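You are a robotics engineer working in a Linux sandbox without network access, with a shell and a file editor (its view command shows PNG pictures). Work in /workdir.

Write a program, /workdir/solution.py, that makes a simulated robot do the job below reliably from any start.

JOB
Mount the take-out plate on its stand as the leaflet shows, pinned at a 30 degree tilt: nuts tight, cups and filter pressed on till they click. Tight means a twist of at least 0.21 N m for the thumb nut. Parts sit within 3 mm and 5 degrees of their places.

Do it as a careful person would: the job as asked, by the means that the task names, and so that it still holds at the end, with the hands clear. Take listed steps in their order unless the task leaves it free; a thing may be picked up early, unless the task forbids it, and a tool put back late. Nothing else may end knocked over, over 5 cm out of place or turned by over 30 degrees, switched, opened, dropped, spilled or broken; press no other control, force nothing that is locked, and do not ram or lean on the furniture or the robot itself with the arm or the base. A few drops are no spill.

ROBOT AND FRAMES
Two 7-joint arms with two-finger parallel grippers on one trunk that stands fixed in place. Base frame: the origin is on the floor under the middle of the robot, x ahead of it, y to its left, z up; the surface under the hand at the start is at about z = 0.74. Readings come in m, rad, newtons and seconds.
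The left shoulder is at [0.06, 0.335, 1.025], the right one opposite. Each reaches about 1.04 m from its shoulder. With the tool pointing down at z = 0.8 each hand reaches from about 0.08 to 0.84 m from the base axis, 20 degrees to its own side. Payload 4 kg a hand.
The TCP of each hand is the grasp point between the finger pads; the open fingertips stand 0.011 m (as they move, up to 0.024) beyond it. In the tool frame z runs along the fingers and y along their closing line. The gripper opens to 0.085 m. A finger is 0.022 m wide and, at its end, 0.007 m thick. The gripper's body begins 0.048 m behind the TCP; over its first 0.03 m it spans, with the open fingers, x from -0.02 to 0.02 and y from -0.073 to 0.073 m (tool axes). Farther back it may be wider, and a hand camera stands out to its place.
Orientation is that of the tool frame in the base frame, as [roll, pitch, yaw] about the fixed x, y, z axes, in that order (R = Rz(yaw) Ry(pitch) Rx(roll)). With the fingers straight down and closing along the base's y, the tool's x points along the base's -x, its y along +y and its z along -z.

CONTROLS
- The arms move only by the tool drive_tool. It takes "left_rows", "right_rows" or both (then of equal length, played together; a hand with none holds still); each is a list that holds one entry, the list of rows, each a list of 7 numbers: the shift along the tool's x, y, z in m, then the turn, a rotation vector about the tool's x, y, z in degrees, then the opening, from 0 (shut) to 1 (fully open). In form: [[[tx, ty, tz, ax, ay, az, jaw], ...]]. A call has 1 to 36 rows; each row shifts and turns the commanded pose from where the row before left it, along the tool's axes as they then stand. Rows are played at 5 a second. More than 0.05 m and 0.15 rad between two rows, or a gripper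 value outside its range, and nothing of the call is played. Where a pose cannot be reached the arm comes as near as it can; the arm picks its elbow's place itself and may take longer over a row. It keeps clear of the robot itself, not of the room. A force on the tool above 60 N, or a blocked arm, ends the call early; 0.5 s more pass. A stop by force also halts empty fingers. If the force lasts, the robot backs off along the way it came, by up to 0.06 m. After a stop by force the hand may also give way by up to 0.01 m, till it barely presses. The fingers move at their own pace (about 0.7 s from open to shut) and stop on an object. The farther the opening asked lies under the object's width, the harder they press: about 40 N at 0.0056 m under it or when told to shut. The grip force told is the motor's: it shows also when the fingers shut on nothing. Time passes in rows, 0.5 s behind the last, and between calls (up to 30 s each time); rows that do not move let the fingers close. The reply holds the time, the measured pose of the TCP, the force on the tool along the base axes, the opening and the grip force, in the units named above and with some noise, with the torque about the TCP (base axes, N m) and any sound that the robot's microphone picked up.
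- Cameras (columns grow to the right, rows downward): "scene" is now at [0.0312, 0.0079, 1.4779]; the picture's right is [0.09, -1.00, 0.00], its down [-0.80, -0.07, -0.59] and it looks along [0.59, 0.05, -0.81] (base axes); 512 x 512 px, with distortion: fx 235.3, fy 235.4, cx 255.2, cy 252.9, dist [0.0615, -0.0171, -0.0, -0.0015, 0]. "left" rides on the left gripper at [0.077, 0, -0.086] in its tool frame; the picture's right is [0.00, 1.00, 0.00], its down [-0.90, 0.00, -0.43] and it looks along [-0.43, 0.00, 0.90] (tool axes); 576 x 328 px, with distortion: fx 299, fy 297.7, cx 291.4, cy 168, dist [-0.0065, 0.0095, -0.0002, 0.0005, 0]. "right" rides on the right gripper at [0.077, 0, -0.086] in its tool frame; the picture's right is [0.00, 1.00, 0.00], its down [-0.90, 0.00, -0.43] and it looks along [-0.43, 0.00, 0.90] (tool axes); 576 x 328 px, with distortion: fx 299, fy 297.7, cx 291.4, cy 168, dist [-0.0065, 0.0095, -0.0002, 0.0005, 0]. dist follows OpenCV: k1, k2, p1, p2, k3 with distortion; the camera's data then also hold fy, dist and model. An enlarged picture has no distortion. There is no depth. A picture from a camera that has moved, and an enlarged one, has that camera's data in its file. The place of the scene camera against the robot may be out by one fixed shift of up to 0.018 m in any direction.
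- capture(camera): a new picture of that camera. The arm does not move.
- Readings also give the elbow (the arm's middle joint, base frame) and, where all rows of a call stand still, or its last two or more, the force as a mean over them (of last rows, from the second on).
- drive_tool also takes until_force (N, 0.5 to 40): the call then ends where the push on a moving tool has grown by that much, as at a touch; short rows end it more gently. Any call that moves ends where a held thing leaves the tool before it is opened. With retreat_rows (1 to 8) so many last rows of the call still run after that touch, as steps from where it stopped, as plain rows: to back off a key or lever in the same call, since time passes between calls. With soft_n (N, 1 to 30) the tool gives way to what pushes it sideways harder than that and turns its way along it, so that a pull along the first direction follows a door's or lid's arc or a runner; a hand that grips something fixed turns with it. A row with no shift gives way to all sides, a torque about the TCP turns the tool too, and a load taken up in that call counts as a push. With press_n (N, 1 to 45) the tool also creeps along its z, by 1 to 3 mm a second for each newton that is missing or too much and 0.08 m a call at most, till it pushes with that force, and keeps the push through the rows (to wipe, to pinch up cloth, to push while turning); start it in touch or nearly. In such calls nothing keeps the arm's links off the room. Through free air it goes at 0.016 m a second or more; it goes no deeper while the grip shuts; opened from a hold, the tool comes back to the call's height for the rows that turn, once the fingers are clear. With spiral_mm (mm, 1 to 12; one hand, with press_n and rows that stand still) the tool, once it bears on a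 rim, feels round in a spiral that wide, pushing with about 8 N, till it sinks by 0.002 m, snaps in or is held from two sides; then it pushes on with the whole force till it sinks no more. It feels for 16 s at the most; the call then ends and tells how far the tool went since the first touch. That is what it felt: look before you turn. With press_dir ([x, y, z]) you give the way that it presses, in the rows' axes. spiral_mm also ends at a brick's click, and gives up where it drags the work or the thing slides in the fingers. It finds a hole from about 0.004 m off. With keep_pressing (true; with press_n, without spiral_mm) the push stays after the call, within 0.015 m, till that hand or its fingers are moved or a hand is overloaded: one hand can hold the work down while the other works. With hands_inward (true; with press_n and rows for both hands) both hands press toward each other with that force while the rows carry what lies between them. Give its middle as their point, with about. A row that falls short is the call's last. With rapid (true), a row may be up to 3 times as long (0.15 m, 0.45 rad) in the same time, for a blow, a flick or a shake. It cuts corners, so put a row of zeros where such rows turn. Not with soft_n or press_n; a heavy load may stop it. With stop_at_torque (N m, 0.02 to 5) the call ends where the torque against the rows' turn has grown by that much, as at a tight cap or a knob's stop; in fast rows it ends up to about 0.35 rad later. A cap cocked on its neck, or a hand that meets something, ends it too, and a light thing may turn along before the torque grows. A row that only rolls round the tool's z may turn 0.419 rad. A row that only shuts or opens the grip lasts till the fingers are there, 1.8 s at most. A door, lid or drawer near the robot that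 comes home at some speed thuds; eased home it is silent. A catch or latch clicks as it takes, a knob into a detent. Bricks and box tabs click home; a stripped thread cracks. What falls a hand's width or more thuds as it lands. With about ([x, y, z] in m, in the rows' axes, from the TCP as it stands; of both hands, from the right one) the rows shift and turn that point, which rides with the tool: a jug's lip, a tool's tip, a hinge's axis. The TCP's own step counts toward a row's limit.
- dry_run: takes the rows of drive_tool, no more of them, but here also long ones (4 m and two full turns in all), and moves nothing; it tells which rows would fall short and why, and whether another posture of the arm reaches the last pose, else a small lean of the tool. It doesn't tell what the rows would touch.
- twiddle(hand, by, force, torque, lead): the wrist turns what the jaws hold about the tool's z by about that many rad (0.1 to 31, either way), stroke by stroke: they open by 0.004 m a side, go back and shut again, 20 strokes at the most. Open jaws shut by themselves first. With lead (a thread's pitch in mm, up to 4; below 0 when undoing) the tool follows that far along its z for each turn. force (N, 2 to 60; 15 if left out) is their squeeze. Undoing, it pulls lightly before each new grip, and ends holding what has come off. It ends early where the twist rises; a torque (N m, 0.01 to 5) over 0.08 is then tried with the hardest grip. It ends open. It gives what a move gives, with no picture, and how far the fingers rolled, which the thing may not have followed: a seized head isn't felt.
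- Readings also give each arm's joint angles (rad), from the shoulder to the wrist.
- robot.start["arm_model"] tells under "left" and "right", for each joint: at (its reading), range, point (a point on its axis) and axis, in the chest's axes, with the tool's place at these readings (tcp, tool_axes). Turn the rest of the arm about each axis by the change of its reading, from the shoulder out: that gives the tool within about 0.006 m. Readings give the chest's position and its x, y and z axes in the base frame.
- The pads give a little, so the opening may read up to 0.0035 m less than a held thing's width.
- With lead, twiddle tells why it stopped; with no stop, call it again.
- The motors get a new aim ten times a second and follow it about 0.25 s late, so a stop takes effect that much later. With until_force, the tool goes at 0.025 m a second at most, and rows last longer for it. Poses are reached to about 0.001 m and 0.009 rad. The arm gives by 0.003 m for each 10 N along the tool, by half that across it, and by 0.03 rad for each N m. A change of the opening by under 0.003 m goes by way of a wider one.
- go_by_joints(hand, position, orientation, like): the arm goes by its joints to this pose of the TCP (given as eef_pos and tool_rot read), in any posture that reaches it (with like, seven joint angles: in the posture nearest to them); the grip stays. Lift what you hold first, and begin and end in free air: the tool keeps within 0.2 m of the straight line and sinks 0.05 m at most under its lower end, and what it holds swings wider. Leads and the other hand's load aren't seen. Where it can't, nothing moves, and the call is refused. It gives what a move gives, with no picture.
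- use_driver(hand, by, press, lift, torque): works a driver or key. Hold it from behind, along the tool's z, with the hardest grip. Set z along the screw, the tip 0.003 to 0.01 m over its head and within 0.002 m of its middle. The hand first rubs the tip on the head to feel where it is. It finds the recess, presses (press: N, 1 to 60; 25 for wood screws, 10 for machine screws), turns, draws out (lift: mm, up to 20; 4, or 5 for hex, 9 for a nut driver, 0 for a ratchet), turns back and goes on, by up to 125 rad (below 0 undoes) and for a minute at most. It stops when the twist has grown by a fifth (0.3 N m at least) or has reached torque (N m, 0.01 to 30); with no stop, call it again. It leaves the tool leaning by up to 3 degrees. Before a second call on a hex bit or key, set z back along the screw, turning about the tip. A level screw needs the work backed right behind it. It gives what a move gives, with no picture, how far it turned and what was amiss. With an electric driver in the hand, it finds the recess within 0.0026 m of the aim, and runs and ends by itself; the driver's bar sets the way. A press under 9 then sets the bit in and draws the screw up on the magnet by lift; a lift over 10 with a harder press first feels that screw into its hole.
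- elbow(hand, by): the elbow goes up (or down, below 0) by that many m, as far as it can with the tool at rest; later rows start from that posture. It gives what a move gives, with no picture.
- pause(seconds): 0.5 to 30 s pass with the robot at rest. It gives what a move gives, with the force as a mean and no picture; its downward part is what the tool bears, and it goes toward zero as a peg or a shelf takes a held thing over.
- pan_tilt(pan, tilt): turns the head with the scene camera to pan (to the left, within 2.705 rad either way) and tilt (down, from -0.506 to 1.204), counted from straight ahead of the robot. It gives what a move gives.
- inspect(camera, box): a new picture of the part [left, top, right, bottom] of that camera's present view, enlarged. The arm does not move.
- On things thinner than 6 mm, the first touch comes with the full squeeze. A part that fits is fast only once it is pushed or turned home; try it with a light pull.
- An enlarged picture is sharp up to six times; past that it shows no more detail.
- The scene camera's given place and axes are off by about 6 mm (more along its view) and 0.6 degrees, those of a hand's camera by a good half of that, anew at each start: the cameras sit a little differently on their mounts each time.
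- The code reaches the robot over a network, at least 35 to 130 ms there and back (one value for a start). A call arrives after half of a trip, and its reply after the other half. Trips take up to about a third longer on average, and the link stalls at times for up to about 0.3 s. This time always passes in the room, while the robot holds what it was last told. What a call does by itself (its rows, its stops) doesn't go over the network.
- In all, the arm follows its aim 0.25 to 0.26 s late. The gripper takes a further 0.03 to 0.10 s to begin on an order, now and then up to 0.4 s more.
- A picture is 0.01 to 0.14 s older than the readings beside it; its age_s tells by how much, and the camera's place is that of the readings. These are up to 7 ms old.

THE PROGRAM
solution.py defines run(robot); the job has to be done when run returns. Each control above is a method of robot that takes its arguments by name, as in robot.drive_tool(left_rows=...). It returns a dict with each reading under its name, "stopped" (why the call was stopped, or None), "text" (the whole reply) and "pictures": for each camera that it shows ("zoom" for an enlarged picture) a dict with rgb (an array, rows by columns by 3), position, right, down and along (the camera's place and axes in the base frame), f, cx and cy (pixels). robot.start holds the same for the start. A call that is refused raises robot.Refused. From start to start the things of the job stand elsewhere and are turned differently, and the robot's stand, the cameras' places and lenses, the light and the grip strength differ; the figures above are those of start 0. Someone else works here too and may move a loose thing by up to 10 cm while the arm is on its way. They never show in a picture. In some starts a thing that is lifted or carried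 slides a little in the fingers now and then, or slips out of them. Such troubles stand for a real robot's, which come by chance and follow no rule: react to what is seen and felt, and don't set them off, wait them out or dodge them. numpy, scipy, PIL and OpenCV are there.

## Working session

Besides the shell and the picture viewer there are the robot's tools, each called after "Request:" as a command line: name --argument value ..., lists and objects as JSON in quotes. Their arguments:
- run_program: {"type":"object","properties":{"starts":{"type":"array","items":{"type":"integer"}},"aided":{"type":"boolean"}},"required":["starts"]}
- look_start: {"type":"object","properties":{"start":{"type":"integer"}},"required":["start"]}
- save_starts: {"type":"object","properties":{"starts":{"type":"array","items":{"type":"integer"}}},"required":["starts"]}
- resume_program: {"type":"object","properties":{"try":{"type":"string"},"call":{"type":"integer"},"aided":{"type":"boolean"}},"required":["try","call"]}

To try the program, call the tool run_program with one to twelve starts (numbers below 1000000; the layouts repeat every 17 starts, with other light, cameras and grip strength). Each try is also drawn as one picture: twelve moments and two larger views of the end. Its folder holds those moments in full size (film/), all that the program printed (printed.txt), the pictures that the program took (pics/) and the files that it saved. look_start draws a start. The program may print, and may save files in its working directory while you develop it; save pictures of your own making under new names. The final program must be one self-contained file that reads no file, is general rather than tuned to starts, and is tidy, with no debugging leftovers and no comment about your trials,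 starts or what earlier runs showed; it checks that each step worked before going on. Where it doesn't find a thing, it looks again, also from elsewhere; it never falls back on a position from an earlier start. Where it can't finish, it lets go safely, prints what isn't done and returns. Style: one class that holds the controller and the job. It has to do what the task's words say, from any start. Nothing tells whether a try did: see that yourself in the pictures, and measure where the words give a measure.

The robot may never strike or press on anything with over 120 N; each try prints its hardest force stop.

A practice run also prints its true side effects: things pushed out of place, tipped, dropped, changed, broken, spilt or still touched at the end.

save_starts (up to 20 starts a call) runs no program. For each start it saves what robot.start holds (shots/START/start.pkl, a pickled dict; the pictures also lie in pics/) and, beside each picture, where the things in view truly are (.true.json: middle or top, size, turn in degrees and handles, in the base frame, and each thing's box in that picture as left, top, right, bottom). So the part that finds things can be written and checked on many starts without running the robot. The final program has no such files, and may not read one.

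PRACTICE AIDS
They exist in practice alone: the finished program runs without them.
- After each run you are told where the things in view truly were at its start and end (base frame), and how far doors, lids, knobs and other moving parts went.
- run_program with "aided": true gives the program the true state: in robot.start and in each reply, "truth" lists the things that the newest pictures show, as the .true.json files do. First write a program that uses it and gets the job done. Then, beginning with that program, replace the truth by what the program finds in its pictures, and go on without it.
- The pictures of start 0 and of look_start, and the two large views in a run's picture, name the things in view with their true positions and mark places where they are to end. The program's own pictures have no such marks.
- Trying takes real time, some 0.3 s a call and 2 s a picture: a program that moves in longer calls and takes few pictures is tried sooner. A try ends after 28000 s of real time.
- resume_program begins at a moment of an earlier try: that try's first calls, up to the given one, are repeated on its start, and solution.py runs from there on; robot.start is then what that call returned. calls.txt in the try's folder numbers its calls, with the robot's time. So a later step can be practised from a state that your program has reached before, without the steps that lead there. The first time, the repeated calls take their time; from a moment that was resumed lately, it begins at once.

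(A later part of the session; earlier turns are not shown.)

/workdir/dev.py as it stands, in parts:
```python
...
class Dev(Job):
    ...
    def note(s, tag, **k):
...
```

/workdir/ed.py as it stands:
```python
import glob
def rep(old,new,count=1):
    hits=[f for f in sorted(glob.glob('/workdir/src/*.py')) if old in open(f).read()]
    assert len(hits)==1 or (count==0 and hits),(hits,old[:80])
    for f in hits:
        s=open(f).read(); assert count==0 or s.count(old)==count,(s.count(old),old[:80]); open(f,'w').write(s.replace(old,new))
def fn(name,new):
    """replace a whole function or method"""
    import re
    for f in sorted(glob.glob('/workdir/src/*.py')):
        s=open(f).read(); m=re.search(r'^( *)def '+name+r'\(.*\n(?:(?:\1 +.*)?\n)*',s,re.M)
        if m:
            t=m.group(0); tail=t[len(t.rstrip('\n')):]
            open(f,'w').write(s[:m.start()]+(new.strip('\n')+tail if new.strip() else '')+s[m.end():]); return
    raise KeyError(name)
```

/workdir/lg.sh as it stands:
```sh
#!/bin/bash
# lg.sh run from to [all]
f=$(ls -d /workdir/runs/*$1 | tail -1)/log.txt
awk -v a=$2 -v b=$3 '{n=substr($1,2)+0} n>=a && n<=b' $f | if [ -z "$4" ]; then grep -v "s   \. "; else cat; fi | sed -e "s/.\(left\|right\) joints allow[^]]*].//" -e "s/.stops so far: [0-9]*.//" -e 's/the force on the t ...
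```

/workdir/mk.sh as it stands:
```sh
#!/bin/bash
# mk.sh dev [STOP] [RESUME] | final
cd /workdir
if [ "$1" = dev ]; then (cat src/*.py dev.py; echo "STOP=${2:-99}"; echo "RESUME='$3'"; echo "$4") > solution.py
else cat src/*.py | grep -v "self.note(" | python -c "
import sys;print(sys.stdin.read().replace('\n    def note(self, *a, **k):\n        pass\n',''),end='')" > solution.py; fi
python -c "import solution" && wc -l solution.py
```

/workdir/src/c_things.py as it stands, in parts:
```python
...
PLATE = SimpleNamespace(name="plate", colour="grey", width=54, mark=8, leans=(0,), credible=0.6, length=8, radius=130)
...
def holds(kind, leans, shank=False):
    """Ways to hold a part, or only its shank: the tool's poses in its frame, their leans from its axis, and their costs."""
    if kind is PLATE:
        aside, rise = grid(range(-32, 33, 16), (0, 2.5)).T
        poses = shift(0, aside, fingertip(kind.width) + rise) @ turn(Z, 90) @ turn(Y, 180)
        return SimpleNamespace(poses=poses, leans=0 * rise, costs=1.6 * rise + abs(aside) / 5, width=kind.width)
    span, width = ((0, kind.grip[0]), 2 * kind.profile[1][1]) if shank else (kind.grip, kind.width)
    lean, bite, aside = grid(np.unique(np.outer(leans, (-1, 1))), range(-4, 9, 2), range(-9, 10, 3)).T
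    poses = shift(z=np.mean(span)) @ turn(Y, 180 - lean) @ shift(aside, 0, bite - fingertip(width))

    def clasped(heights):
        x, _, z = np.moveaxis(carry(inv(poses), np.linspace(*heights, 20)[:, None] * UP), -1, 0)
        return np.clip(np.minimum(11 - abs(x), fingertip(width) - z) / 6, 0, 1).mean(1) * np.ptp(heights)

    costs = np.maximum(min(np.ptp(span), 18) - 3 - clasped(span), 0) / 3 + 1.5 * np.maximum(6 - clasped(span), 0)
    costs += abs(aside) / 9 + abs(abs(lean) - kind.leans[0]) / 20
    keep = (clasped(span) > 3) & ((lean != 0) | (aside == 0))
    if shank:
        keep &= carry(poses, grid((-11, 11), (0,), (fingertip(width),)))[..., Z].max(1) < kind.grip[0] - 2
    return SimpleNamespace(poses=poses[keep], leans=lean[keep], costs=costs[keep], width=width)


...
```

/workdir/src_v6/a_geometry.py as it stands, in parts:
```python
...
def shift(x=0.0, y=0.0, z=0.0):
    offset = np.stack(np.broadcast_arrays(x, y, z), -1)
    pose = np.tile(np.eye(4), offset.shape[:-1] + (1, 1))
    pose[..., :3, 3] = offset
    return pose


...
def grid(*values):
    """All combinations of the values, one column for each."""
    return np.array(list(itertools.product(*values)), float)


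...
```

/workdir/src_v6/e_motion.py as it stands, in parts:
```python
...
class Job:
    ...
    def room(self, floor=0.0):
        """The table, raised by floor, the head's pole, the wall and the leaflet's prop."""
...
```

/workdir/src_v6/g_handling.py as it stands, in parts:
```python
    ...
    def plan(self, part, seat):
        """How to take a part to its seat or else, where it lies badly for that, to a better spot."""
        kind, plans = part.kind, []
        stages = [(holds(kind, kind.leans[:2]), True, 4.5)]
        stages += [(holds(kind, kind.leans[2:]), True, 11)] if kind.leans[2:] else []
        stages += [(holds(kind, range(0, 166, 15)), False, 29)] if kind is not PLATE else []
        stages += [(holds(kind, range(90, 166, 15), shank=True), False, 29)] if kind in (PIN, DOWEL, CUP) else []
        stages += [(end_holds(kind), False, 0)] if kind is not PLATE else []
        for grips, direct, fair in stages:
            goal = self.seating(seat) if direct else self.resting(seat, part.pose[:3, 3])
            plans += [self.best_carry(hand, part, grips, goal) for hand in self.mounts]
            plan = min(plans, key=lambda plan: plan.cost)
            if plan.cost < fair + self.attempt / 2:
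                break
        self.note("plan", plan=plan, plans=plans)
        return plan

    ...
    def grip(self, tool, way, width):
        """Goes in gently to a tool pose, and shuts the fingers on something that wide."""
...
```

Request:
run_program --starts '[202,205,209,203]' --aided true

```text
start 202: the program ran to its end; ended at 372 s after 159 calls; force stops 0; side effects: none; picture: runs/035_start202/film.png
truly, at the start (base frame, m): take-out plate middle [0.47, 0.32, 0.763], turned -83.0 degrees; locating dowel middle [0.656, -0.228, 0.757], turned 36.0 degrees; locating dowel middle [0.581, -0.331, 0.757], turned 11.0 degrees; index pin middle [0.497, -0.254, 0.75], turned -166.0 degrees; bellows cup middle [0.721, 0.465, 0.753], turned 35.0 degrees; bellows cup middle [0.646, 0.444, 0.753], turned 151.0 degrees; bellows cup middle [0.568, 0.36, 0.753], turned -166.0 degrees; bellows cup middle [0.664, 0.372, 0.763], turned 91.0 degrees; bellows cup middle [0.596, 0.302, 0.763], turned -6.0 degrees; bellows cup middle [0.727, 0.192, 0.753], turned -46.0 degrees; thumb nut middle [0.485, -0.194, 0.748], turned -96.0 degrees; thumb nut middle [0.59, -0.396, 0.748], turned -130.0 degrees; vacuum filter middle [0.471, -0.374, 0.754], turned -176.0 degrees; plate rest middle [0.47, 0.32, 0.746], turned -83.0 degrees; cup board middle [0.655, 0.32, 0.749], turned -90.0 degrees; tilt cradle middle [0.6, 0.002, 0.833], turned to -0.0 degrees (shut 0.0, open 60.0)
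truly, at the end (base frame, m): take-out plate middle [0.596, 0.001, 0.841], turned -90.0 degrees; locating dowel middle [0.581, -0.331, 0.757], turned 11.0 degrees; index pin middle [0.552, -0.169, 0.807], turned 143.0 degrees; bellows cup middle [0.721, 0.465, 0.753], turned 35.0 degrees; bellows cup middle [0.646, 0.444, 0.753], turned 151.0 degrees; bellows cup middle [0.568, 0.36, 0.753], turned -166.0 degrees; bellows cup middle [0.664, 0.372, 0.763], turned 91.0 degrees; bellows cup middle [0.596, 0.302, 0.763], turned -6.0 degrees; bellows cup middle [0.727, 0.192, 0.753], turned -46.0 degrees; thumb nut middle [0.485, -0.194, 0.748], turned -96.0 degrees; thumb nut middle [0.59, -0.396, 0.748], turned -130.0 degrees; vacuum filter middle [0.471, -0.374, 0.754], turned -176.0 degrees
truly, parts that move: tilt cradle turns from 0 (shut) to 60 (open) degrees: -0 at the start, -0 to 30.3 on the way, 30.1 at the end
The plate is mounted.

start 205: the program ran to its end; ended at 225 s after 99 calls; force stops 0; side effects: none; picture: runs/035_start205/film.png
truly, at the start (base frame, m): take-out plate middle [0.393, 0.389, 0.762], turned 91.0 degrees; locating dowel middle [0.678, -0.211, 0.757], turned -74.0 degrees; locating dowel middle [0.538, -0.253, 0.757], turned 62.0 degrees; index pin middle [0.435, -0.26, 0.75], turned -174.0 degrees; bellows cup middle [0.61, 0.477, 0.753], turned 99.0 degrees; bellows cup middle [0.673, 0.427, 0.753], turned 40.0 degrees; bellows cup middle [0.52, 0.375, 0.753], turned -139.0 degrees; bellows cup middle [0.689, 0.354, 0.753], turned 176.0 degrees; bellows cup middle [0.517, 0.284, 0.753], turned 125.0 degrees; bellows cup middle [0.635, 0.26, 0.763], turned -90.0 degrees; thumb nut middle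 [0.482, -0.392, 0.748], turned -78.0 degrees; thumb nut middle [0.597, -0.477, 0.748], turned 10.0 degrees; vacuum filter middle [0.447, -0.445, 0.754], turned -91.0 degrees; tilt cradle middle [0.55, 0.002, 0.833], turned to -0.0 degrees (shut 0.0, open 60.0); plate rest middle [0.435, 0.33, 0.746], turned -90.0 degrees; cup board middle [0.605, 0.32, 0.749], turned -90.0 degrees
truly, at the end (base frame, m): take-out plate middle [0.546, -0.001, 0.841], turned 90.0 degrees; locating dowel middle [0.538, -0.253, 0.757], turned 62.0 degrees; index pin middle [0.502, -0.169, 0.807], turned 118.0 degrees; bellows cup middle [0.61, 0.477, 0.753], turned 99.0 degrees; bellows cup middle [0.673, 0.427, 0.753], turned 40.0 degrees; bellows cup middle [0.52, 0.375, 0.753], turned -139.0 degrees; bellows cup middle [0.689, 0.354, 0.753], turned 176.0 degrees; bellows cup middle [0.517, 0.284, 0.753], turned 125.0 degrees; bellows cup middle [0.635, 0.26, 0.763], turned -90.0 degrees; thumb nut middle [0.482, -0.392, 0.748], turned -78.0 degrees; thumb nut middle [0.597, -0.477, 0.748], turned 10.0 degrees; vacuum filter middle [0.447, -0.445, 0.754], turned -91.0 degrees
truly, parts that move: tilt cradle turns from 0 (shut) to 60 (open) degrees: -0 at the start, -0 to 30 on the way, 30 at the end
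The plate is mounted.

start 209: the program ran to its end; ended at 235 s after 105 calls; force stops 0; side effects: none; picture: runs/035_start209/film.png
truly, at the start (base frame, m): take-out plate middle [0.16, 0.605, 0.763], turned -21.0 degrees; locating dowel middle [0.477, 0.295, 0.757], turned 136.0 degrees; index pin middle [0.658, 0.286, 0.75], turned -91.0 degrees; bellows cup middle [0.256, 0.69, 0.753], turned 143.0 degrees; bellows cup middle [0.248, 0.858, 0.753], turned 30.0 degrees; bellows cup middle [0.308, 0.635, 0.753], turned -170.0 degrees; bellows cup middle [0.335, 0.738, 0.763], turned 92.0 degrees; bellows cup middle [0.361, 0.555, 0.753], turned -71.0 degrees; bellows cup middle [0.526, 0.711, 0.753], turned 172.0 degrees; thumb nut middle [0.693, 0.206, 0.748], turned 26.0 degrees; thumb nut middle [0.918, 0.232, 0.748], turned 151.0 degrees; vacuum filter middle [0.744, 0.098, 0.754], turned -161.0 degrees; cup board middle [0.343, 0.725, 0.749], turned -45.0 degrees; plate rest middle [0.168, 0.623, 0.746], turned -35.0 degrees
truly, at the end (base frame, m): take-out plate middle [0.527, 0.457, 0.841], turned -45.0 degrees; locating dowel middle [0.712, 0.356, 0.757], turned 8.0 degrees; locating dowel middle [0.477, 0.295, 0.757], turned 136.0 degrees; index pin middle [0.616, 0.306, 0.807], turned -171.0 degrees; bellows cup middle [0.256, 0.69, 0.753], turned 143.0 degrees; bellows cup middle [0.308, 0.635, 0.753], turned -170.0 degrees; bellows cup middle [0.335, 0.738, 0.763], turned 92.0 degrees; bellows cup middle [0.361, 0.555, 0.753], turned -71.0 degrees; bellows cup middle [0.526, 0.711, 0.753], turned 172.0 degrees; thumb nut middle [0.693, 0.206, 0.748], turned 26.0 degrees; thumb nut middle [0.918, 0.232,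 0.748], turned 151.0 degrees; vacuum filter middle [0.744, 0.098, 0.754], turned -161.0 degrees; plate rest middle [0.168, 0.622, 0.746], turned -35.0 degrees; cup board middle [0.343, 0.725, 0.749], turned -45.0 degrees
truly, parts that move: tilt cradle turns from 0 (shut) to 60 (open) degrees: -0 at the start, -0 to 30.1 on the way, 30 at the end
The plate is mounted.

start 203: the program ran to its end; ended at 223 s after 95 calls; force stops 0; side effects: none; picture: runs/035_start203/film.png
truly, at the start (base frame, m): take-out plate middle [0.457, 0.283, 0.763], turned -92.0 degrees; locating dowel middle [0.576, -0.299, 0.757], turned -2.0 degrees; locating dowel middle [0.646, -0.254, 0.757], turned -153.0 degrees; index pin middle [0.53, -0.211, 0.75], turned 151.0 degrees; bellows cup middle [0.693, 0.445, 0.753], turned -61.0 degrees; bellows cup middle [0.88, 0.382, 0.753], turned -119.0 degrees; bellows cup middle [0.586, 0.269, 0.763], turned -77.0 degrees; bellows cup middle [0.588, 0.342, 0.763], turned 18.0 degrees; bellows cup middle [0.599, 0.21, 0.763], turned -77.0 degrees; bellows cup middle [0.707, 0.223, 0.75], turned 111.0 degrees; thumb nut middle [0.568, -0.373, 0.748], turned -180.0 degrees; thumb nut middle [0.6, -0.423, 0.748], turned -117.0 degrees; vacuum filter middle [0.487, -0.417, 0.754], turned 49.0 degrees; tilt cradle middle [0.6, 0.002, 0.833], turned to -0.0 degrees (shut 0.0, open 60.0); plate rest middle [0.457, 0.283, 0.746], turned -92.0 degrees; cup board middle [0.615, 0.276, 0.749], turned -77.0 degrees
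truly, at the end (base frame, m): take-out plate middle [0.596, 0.001, 0.841], turned -90.0 degrees; locating dowel middle [0.576, -0.299, 0.757], turned -2.0 degrees; locating dowel middle [0.646, -0.254, 0.757], turned -153.0 degrees; index pin middle [0.552, -0.169, 0.807], turned 8.0 degrees; bellows cup middle [0.693, 0.445, 0.753], turned -61.0 degrees; bellows cup middle [0.88, 0.382, 0.753], turned -119.0 degrees; bellows cup middle [0.586, 0.269, 0.763], turned -77.0 degrees; bellows cup middle [0.588, 0.342, 0.763], turned 18.0 degrees; bellows cup middle [0.599, 0.21, 0.763], turned -77.0 degrees; bellows cup middle [0.707, 0.223, 0.75], turned 111.0 degrees; thumb nut middle [0.568, -0.373, 0.748], turned -180.0 degrees; thumb nut middle [0.6, -0.423, 0.748], turned -117.0 degrees; vacuum filter middle [0.487, -0.417, 0.754], turned 49.0 degrees
truly, parts that move: tilt cradle turns from 0 (shut) to 60 (open) degrees: -0 at the start, -0 to 30 on the way, 30 at the end
The plate is mounted.
```

```bash
cd /workdir && for s in 202 205 209 203; do echo == $s; ./lg.sh 035_start$s 0 2000 | sed -n '/STEP 7/,$p' | cut -c1-170 ; done
```

```text
== 202
#71 163s STEP 7 mount ['plate'] real 110 cpu 8
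#79 180s examine plate S [-129.8 319.5 22.5] tilt 0.4 score 0.95 err [-0.1 -0.4 -0.5] truetilt 0 
#79 180s plan left final [inf 8.9] lean 0 part in tool [32. -0. 20.3]
#84 193s again plate S [-129.2 319.7 22.5] tilt 0.4 score 1.00 moved [-0.7 -0.1 -0. 0.1 -0. 0.] err [0.6 -0.2 -0.5] truetilt 0 priorerr [-0.1 -0.4 -0.5] 
#89 206s ! drive_tool the plate slipped out of the fingers S [-42.2 -33.9 161.7] [1.1 0.7 0.5 1.6 0.1 0.6 -2.4] [] [] None
#89 206s Setback: the plate slipped out of the fingers.
#90 206s LOST []
#92 207s seated plate S [-0.6 0. 99.6] tilt 30.9 score 0.30 moved [1.9 -0.4 -2.6 -2.3 -0.8 0.3] err [124.4 -1.7 79.6] truetilt 6 priorerr [121.5 -1.8 81.1] ((0.03), (3.5)
#96 221s seated plate S [-1.5 0.5 99.3] tilt 30.6 score 0.15 moved [1. 0.6 -2.5 0.6 -0.6 -0.2] err [123.6 -1.3 79.3] truetilt 6 priorerr [121.5 -1.8 81.1] ((0.07), (2.8))
#99 229s seated plate S [-3.9 -0.3 101.6] tilt 30.9 score 0.10 moved [0.1 -0.3 0.7 0.1 -0.9 0.1] err [121.1 -2.1 81.6] truetilt 6 priorerr [121.5 -1.8 81.1] ((0.06), (0.9
#103 243s examine plate S [-125.3 1.6 19.5] tilt 5.9 score 0.93 err [-0.2 -0.3 -0.5] truetilt 6 
#103 243s plan left final [9.2 8.9] lean 0 part in tool [32. -0. 20.3]
#106 252s again plate S [-125.6 2. 19.5] tilt 6.0 score 1.07 moved [-0.1 0.5 -0. 0.2 -0.2 -0.] err [-0.6 0.1 -0.6] truetilt 6 priorerr [-0.2 -0.3 -0.5] 
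#111 262s ! drive_tool the plate slipped out of the fingers S [-44.4 32.1 158.2] [0.8 0.6 0.1 1.7 0.5 0.5 0.5] [] [] None
#111 262s Setback: the plate slipped out of the fingers.
#112 262s LOST [(array([-105. , 27.9, 25.]), 12)]
#114 263s seated plate S [-0.9 0.6 99.] tilt 30.2 score 0.33 moved [1.2 0.1 -3. -2.4 -0.1 0.3] err [104.1 -27.2 75.] truetilt 9 priorerr [101.5 -27.8 77.1] ((0.02), (3.5)
#118 271s seated plate S [-4. 0.1 101.6] tilt 28.9 score 0.07 moved [-0.4 0.2 0.7 0.3 1.1 -0.] err [101. -27.7 77.6] truetilt 9 priorerr [101.5 -27.8 77.1] ((0.04), (1.0)
#121 276s seated plate S [-3.6 0.1 100.2] tilt 30.2 score 0.14 moved [-0.4 0.1 -0.7 -0.1 -0.2 0.1] err [101.5 -27.7 76.2] truetilt 9 priorerr [101.5 -27.8 77.1] ((0.08), 
#125 295s examine plate S [-105.4 28.3 23.] tilt 8.7 score 0.99 err [-0.4 0.4 -1.] truetilt 9 
#125 295s plan left final [9.5 9.] lean 0 part in tool [-32. 0. 20.3]
#128 307s again plate S [-106.9 28.4 22.8] tilt 9.0 score 0.10 moved [1.5 0.1 0. -0.5 0.1 -0.6] err [39.1 51.5 4.8] truetilt 7 priorerr [40.6 51.4 5.] 
#128 307s Setback: the plate is no longer where it was.
#129 307s seated plate S [-3.8 0.6 100.6] tilt 30.6 score 0.17 moved [-0.3 0.5 -0.2 -0.5 -0.6 -0.1] err [142.3 23.8 82.6] truetilt 7 priorerr [142.5 23.2 83.1] ((0.02), (
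#133 315s seated plate S [-3.4 -0.1 99.3] tilt 29.5 score 0.13 moved [-0.9 -0. -1.6 0.3 0.5 0.1] err [142.7 23.1 81.3] truetilt 7 priorerr [142.5 23.2 83.1] ((0.04), (1.8
#137 321s seated plate S [-4. -0.1 101.3] tilt 31.1 score 0.11 moved [-0.1 -0.1 0.4 -0.1 -1.1 -0.] err [142.1 23.1 83.3] truetilt 7 priorerr [142.5 23.2 83.1] ((0.04), (0
#141 329s examine plate S [-146.7 -23.3 17.3] tilt 7.6 score 0.96 err [-0.6 -0.2 -0.7] truetilt 7 
#141 329s plan left final [10.9 10.3] lean 0 part in tool [32. -0. 20.3]
#144 345s again plate S [-146.1 -23.6 17.3] tilt 7.5 score 0.99 moved [-0.6 0.2 -0. -0.1 -0.1 -0.1] err [-0. -0.5 -0.7] truetilt 7 priorerr [-0.6 -0.2 -0.7] 
#150 354s hold plate S [-33.5 1. 151.8] tilt 31.6 score 0.51 moved [-0.3 1.6 -7.1 11.2 -0. -0.1] err [-0.8 0.7 1.8] truetilt 31 priorerr [-1.3 0.4 -5.5] 
#152 361s in [-0.4 0.2 0.8 -0.1 0.5 -0.1] 
#155 364s seated plate S [-2.9 0.4 99.1] tilt 30.2 score 0.54 moved [-0.4 0.2 -2. -1. -0.1 0.1] err [1.2 -0.4 -1.9] truetilt 30 priorerr [0.5 -0.8 0.1] ((0.87), (2.2))
#155 364s STEP 34 park [] real 242 cpu 15
#159 372s FINAL 30.1 pin 0.8/93 pla 1.1/30 nut 277.7/0 nut 211.0/0 dow 412.3/0 dow 270.9/0 fil 404.5/0 cup 192.6/0 cup 207.8/0 cup 182.9/0 cup 340.9/0 cup 349.7/0 cup 335
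#159 372s END real 247 cpu 15
== 205
#71 168s STEP 7 mount ['plate'] real 113 cpu 8
#78 180s examine plate S [-156.7 388.5 21.8] tilt 5.8 score 0.87 err [0. -0.5 -0.2] truetilt 5 
#78 180s plan left final [inf 11.8] lean 0 part in tool [32. -0. 20.3]
#84 194s again plate S [-157.3 388.8 21.8] tilt 5.3 score 0.95 moved [-0.7 0.3 -0. -0.4 0.4 0.1] err [-0.6 -0.2 -0.3] truetilt 5 priorerr [0. -0.5 -0.2] 
#90 208s hold plate S [-36.9 -0.6 157.7] tilt 29.8 score 0.43 moved [0. 0. 0. -0. 0. 0.] err [-0.5 0.1 0.3] truetilt 29 priorerr [-0.5 0.1 0.3] 
#92 215s in [0.1 0.2 -0.1 -0.1 -0. -0.1] 
#95 218s seated plate S [-3.1 0. 98.1] tilt 30.3 score 0.64 moved [-1.1 0.1 -2.8 0.7 -0.3 0.] err [0.8 1.1 -2.9] truetilt 30 priorerr [0.4 1.1 0.1] ((0.9), (3.0))
#95 218s STEP 34 park [] real 151 cpu 10
#99 225s FINAL 30.0 pin 0.8/93 pla 1.1/30 nut 449.2/0 nut 368.6/0 dow 336.0/0 dow 197.5/0 fil 465.2/0 cup 205.1/0 cup 199.2/0 cup 201.6/0 cup 386.2/0 cup 391.3/0 cup 384.
#99 225s END real 155 cpu 10
== 209
#80 185s STEP 7 mount ['plate'] real 127 cpu 9
#88 201s examine plate S [-159.3 365.4 22.6] tilt 0.6 score 0.87 err [-0.5 0.5 -0.4] truetilt 0 
#88 201s plan left final [inf 9.8] lean 0 part in tool [-32. 0. 20.3]
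#91 206s again plate S [-159.4 365.2 22.6] tilt 0.7 score 0.99 moved [-0.2 -0.1 -0. 0.3 0. -0.1] err [-0.4 0.3 -0.4] truetilt 0 priorerr [-0.5 0.5 -0.4] 
#97 221s hold plate S [-36.8 3. 158.5] tilt 30.0 score 0.58 moved [0. 0. 0. -0. -0. -0.] err [0.5 0.3 0.4] truetilt 29 priorerr [0.5 0.3 0.4] 
#99 227s in [-0.8 -0.4 0.4 0.2 -0.4 -0.1] 
#102 230s seated plate S [-3.6 1.1 99.8] tilt 30.3 score 0.65 moved [-0.6 1.2 -1. 0.6 -0.3 0.3] err [0.2 0.7 -1.2] truetilt 30 priorerr [1. -0. 0.1] ((0.84), (1.8))
#102 230s STEP 34 park [] real 159 cpu 10
#105 235s FINAL 30.0 pin 0.7/93 pla 0.7/30 nut 355.6/0 nut 277.3/0 dow 230.1/0 dow 162.5/0 fil 429.6/0 cup 137.0/0 cup 118.3/0 cup 161.2/0 cup 309.3/0 cup 301.5/0 cup 320
#105 235s END real 162 cpu 10
== 203
#71 174s STEP 7 mount ['plate'] real 115 cpu 8
#78 189s examine plate S [-143. 282.8 22.5] tilt 0.6 score 0.94 err [-0.4 -0.2 -0.5] truetilt 0 
#78 189s plan right final [8.6 8.9] lean 0 part in tool [32. -0. 20.3]
#81 193s again plate S [-143. 282.5 22.5] tilt 0.6 score 0.99 moved [-0. 0.3 -0. 0. -0. -0.1] err [-0.4 -0.5 -0.5] truetilt 0 priorerr [-0.4 -0.2 -0.5] 
#87 206s hold plate S [-36. 0.7 158.7] tilt 29.8 score 0.53 moved [0. -0. -0. -0. -0. 0.] err [-1.2 -0.2 0.3] truetilt 29 priorerr [-1.2 -0.2 0.3] 
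#89 213s in [0.5 0.9 0.1 0.1 0.2 -0.1] 
#92 215s seated plate S [-3.4 -0.1 99.] tilt 30.2 score 0.59 moved [-0.9 -0.2 -1.9 -0.7 -0.2 0.4] err [0.6 -0.9 -2.] truetilt 30 priorerr [0.5 -0.8 0.1] ((0.9), (2.1))
#92 215s STEP 34 park [] real 147 cpu 10
#95 222s FINAL 30.0 pin 0.8/93 pla 1.1/30 nut 427.2/0 nut 346.1/0 dow 340.1/0 dow 203.7/0 fil 440.6/0 cup 140.4/0 cup 135.6/0 cup 153.3/0 cup 325.9/0 cup 323.9/0 cup 331.
#95 222s END real 151 cpu 10
```

```bash
cd /workdir && cat > p10.py <<'EOF'
from ed import *
rep('''grid(range(-32, 33, 16), (0, 2.5)).T''','''grid((0, -32, 32), (0, 2.5)).T''')
rep('''costs=1.6 * rise + abs(aside) / 5,''','''costs=1.6 * rise + abs(aside) / 6,''')
rep('''        self.note("plan", plan=plan, plans=plans)
''','''        if kind is PLATE and plan.grip[Y, 3]:
            # Held off its middle the plate slides out when tilted, so it is only shifted to where the fingers have room.
            plan.goal.final, plan.target = False, plan.pose @ shift(y=plan.grip[Y, 3])
        self.note("plan", plan=plan, plans=plans)
''')
EOF
python p10.py; ./mk.sh dev 7 /workdir/runs/033_start207/state7.pkl "HAND='left'
def FIX(s): s.sighting(PLATE, np.r_[s.tool()[:2,3],755]).trust=99"
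```

```text
1804 solution.py
```

Request:
resume_program --try "033_start207" --call 89 --aided true

```text
start 207: the program ran to its end; ended at 287 s after 42 calls; force stops 0; side effects: none; picture: runs/036_start207/film.png
truly, at the start (base frame, m): take-out plate middle [0.38, 0.374, 0.763], turned -100.0 degrees; locating dowel middle [0.493, -0.359, 0.757], turned 63.0 degrees; locating dowel middle [0.607, -0.209, 0.757], turned -7.0 degrees; index pin middle [0.338, -0.241, 0.75], turned -157.0 degrees; bellows cup middle [0.479, 0.405, 0.753], turned -20.0 degrees; bellows cup middle [0.567, 0.432, 0.753], turned -91.0 degrees; bellows cup middle [0.53, 0.301, 0.763], turned 8.0 degrees; bellows cup middle [0.679, 0.328, 0.753], turned -169.0 degrees; bellows cup middle [0.432, 0.207, 0.753], turned 90.0 degrees; bellows cup middle [0.732, 0.272, 0.753], turned 52.0 degrees; thumb nut middle [0.504, -0.243, 0.748], turned -177.0 degrees; thumb nut middle [0.404, -0.443, 0.748], turned 21.0 degrees; vacuum filter middle [0.319, -0.412, 0.754], turned -132.0 degrees; tilt cradle middle [0.5, 0.002, 0.833], turned to -0.0 degrees (shut 0.0, open 60.0); cup board middle [0.555, 0.32, 0.749], turned -90.0 degrees; plate rest middle [0.38, 0.374, 0.746], turned -100.0 degrees
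truly, at the end (base frame, m): take-out plate middle [0.496, 0.0, 0.841], turned 90.0 degrees; locating dowel middle [0.493, -0.359, 0.757], turned 63.0 degrees; locating dowel middle [0.607, -0.209, 0.757], turned -7.0 degrees; index pin middle [0.452, -0.169, 0.807], turned 21.0 degrees; bellows cup middle [0.479, 0.405, 0.753], turned -20.0 degrees; bellows cup middle [0.567, 0.432, 0.753], turned -91.0 degrees; bellows cup middle [0.53, 0.301, 0.763], turned 8.0 degrees; bellows cup middle [0.679, 0.328, 0.753], turned -169.0 degrees; bellows cup middle [0.432, 0.207, 0.753], turned 90.0 degrees; bellows cup middle [0.732, 0.272, 0.753], turned 52.0 degrees; thumb nut middle [0.504, -0.243, 0.748], turned -177.0 degrees; thumb nut middle [0.404, -0.443, 0.748], turned 21.0 degrees; vacuum filter middle [0.319, -0.412, 0.754], turned -132.0 degrees
truly, parts that move: tilt cradle turns from 0 (shut) to 60 (open) degrees: -0 at the start, -0 to 30 on the way, 30 at the end
The plate is mounted.
```

```bash
cd /workdir && ./lg.sh 036_start207 0 2000 all | cut -c1-200 | grep -v go_by | head -70; grep -h -A1 "examine plate" runs/03[23]_*/log.txt runs/028_*/log.txt | grep " plan " | awk '{print $6,$7,$8}' | tr '\n' ';'
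```

```text
#69 201s STEP 7 mount ['plate'] real 0 cpu 0
#72 207s . drive l [398.6 90. 913.3] F [0.7 0.2 -0.2] gap 85.3 
#75 214s examine plate S [-114.6 207.6 24.1] tilt 1.9 score 0.80 err [-0.3 -0.2 0.1] truetilt 2 
#75 214s plan left rest [-118.2 175.8 13.] up 1 [8.4 7.9] lean 0 part in tool [-32. 0. 20.3]
#76 216s . drive l [384.2 251.1 909.9] F [-0.1 0.1 -0.5] gap 63.7 
#79 224s again plate S [-114.5 207.6 24.1] tilt 2.0 score 1.06 moved [0.1 0.1 -0. 0.4 0. 0.] err [-0.2 -0.2 0.1] truetilt 2 priorerr [-0.3 -0.2 0.1] 
#80 226s . drive l [380. 176.1 802.8] F [-0.4 -0.6 -0.3] gap 63.7 
#81 228s . drive l [381.8 176.3 772.4] F [0.2 0.6 0.7] gap 63.7 {'until_force': 6} 
#82 230s . drive l [381.7 176.3 772.7] F [0. 0.2 0.8] gap 53.9 
#83 231s . drive l [379. 175.6 833.3] F [-0.3 -0.4 -3.6] gap 53.9 
#84 233s . drive l [377. 144.3 832.3] F [0.4 -0.5 -4.7] gap 53.9 
#85 233s hold plate S [-119.1 175.5 83.4] tilt 1.8 score 0.63 moved [0. 0. 0. -0. -0. -0.] err [0.2 -0.3 -0.4] truetilt 2 priorerr [0.2 -0.3 -0.4] 
#86 235s . drive l [377.3 144.8 802.4] F [-1.2 -0.3 -3.7] gap 53.9 {'until_force': 4} 
#87 240s . drive l [378.9 145.2 772.6] F [0.6 0. -2.5] gap 53.9 {'until_force': 4} ['stopped in row 22: FORCE
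#88 241s . drive l [378.5 145.3 772.6] F [0.2 0.6 -0.2] gap 59.4 
#89 243s . drive l [378.1 145.5 832.9] F [0.7 0. -0.4] gap 59.4 
#91 246s . drive l [382. 138.2 919.1] F [-0.5 0.2 -0.4] gap 85.1 
#94 254s examine plate S [-117.3 176.5 24.2] tilt 1.4 score 0.86 err [0. -0.3 0.2] truetilt 2 
#94 254s plan left final [3.1 2.7] lean 0 part in tool [0. -0. 20.3]
#95 256s . drive l [383.7 217.4 909.7] F [0.2 0.4 -0.6] gap 64.2 
#97 257s again plate S [-117.7 176.8 24.2] tilt 1.4 score 1.12 moved [0.4 -0.3 -0. 0.1 0. -0.] err [-0.4 0. 0.2] truetilt 2 priorerr [0. -0.3 0.2] 
#98 258s . drive l [380.5 176.4 803.] F [-0.4 -0.8 -0.3] gap 64.2 
#99 261s . drive l [382. 177.1 772.8] F [-0.1 0.3 0.2] gap 64.2 {'until_force': 6} 
#100 262s . drive l [382.5 177. 773.3] F [-0.4 -0.6 1.4] gap 54.1 
#101 264s . drive l [381.1 176.7 833.5] F [0. 0.3 -4.] gap 54.1 
#102 272s . drive l [459.2 0.1 906.] F [-0.2 -0.3 -4.6] gap 54.1 
#103 272s hold plate S [-36.4 -0.1 158.1] tilt 29.8 score 0.35 moved [0. 0. 0. -0. -0. 0.] err [-0.1 0.2 -0.2] truetilt 30 priorerr [-0.1 0.2 -0.2] 
#104 274s . drive l [475. -0.1 877.2] F [0.3 -0.1 -4.7] gap 54.1 {'until_force': 5} 
#105 278s . drive l [492. 0.4 849.5] F [-0.8 0. -4.] gap 54.1 {'until_force': 5} ['stopped in row 19: FORCE
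#105 278s in [-0.3 -0.2 -0.5 -0.2 -0. 0.2] 
#106 279s . drive l [492.3 0.2 849.9] F [0.1 -0.5 -0.1] gap 60.4 
#107 281s . drive l [459.1 0.2 905.9] F [0.9 0.1 0.2] gap 60.4 
#108 281s seated plate S [-3.1 1.2 99.1] tilt 30.2 score 0.69 moved [-0.5 1.4 -1.9 1. -0.2 0.] err [1.1 1.3 -1.8] truetilt 30 priorerr [0.6 0.1 0.1] ((0.87), (2.5))
#108 281s STEP 34 park [] real 56 cpu 3
#111 287s FINAL 30.0 pin 0.8/92 pla 0.5/30 nut 301.5/0 nut 223.8/0 dow 312.7/0 dow 191.7/0 fil 456.6/0 cup 155.3/0 cup 135.6/0 cup 179.7/0 cup 330.8/0 cup 322.0/0 cup 342.9/0
#111 287s END real 60 cpu 3
[4.3 inf] lean;[2.7 inf] lean;[3.1 inf] lean;[2.9 3.8] lean;[inf 4.1] lean;[inf 2.2] lean;[inf 2.8] lean;[inf 3.5] lean;[inf 3.3] lean;[2.7 inf] lean;[inf 2.6] lean;[3.1 inf] lean;[2.7 inf] lean;[inf 3.] lean;[inf 2.6] lean;[inf 2.5] lean;[inf 2.6] lean;[inf 5.2] lean;[3.1 inf] lean;[inf 3.4] lean;[17.4 18. ];[17. 18.] lean;[16.8 16.8] lean;[16.7 18.8] lean;[13.9 14.9] lean;[12.1 13.2] lean;[16.7 18.2] lean;[16.6 17. ];[16.3 17.7] lean;[16.3 17.4] lean;[15. 13.3] lean;[2.8 3.9] lean;[inf 4.] lean;[inf 3.4] lean;[inf 2.2] lean;[inf 4.] lean;[inf 2.2] lean;[inf 3.3] lean;[inf 2.6] lean;[inf 5.3] lean;[3.1 inf] lean;[inf 3.4] lean;[inf 3.4] lean;[2.9 inf] lean;[inf 4.] lean;[inf 2.9] lean;[inf 2.5] lean;
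```

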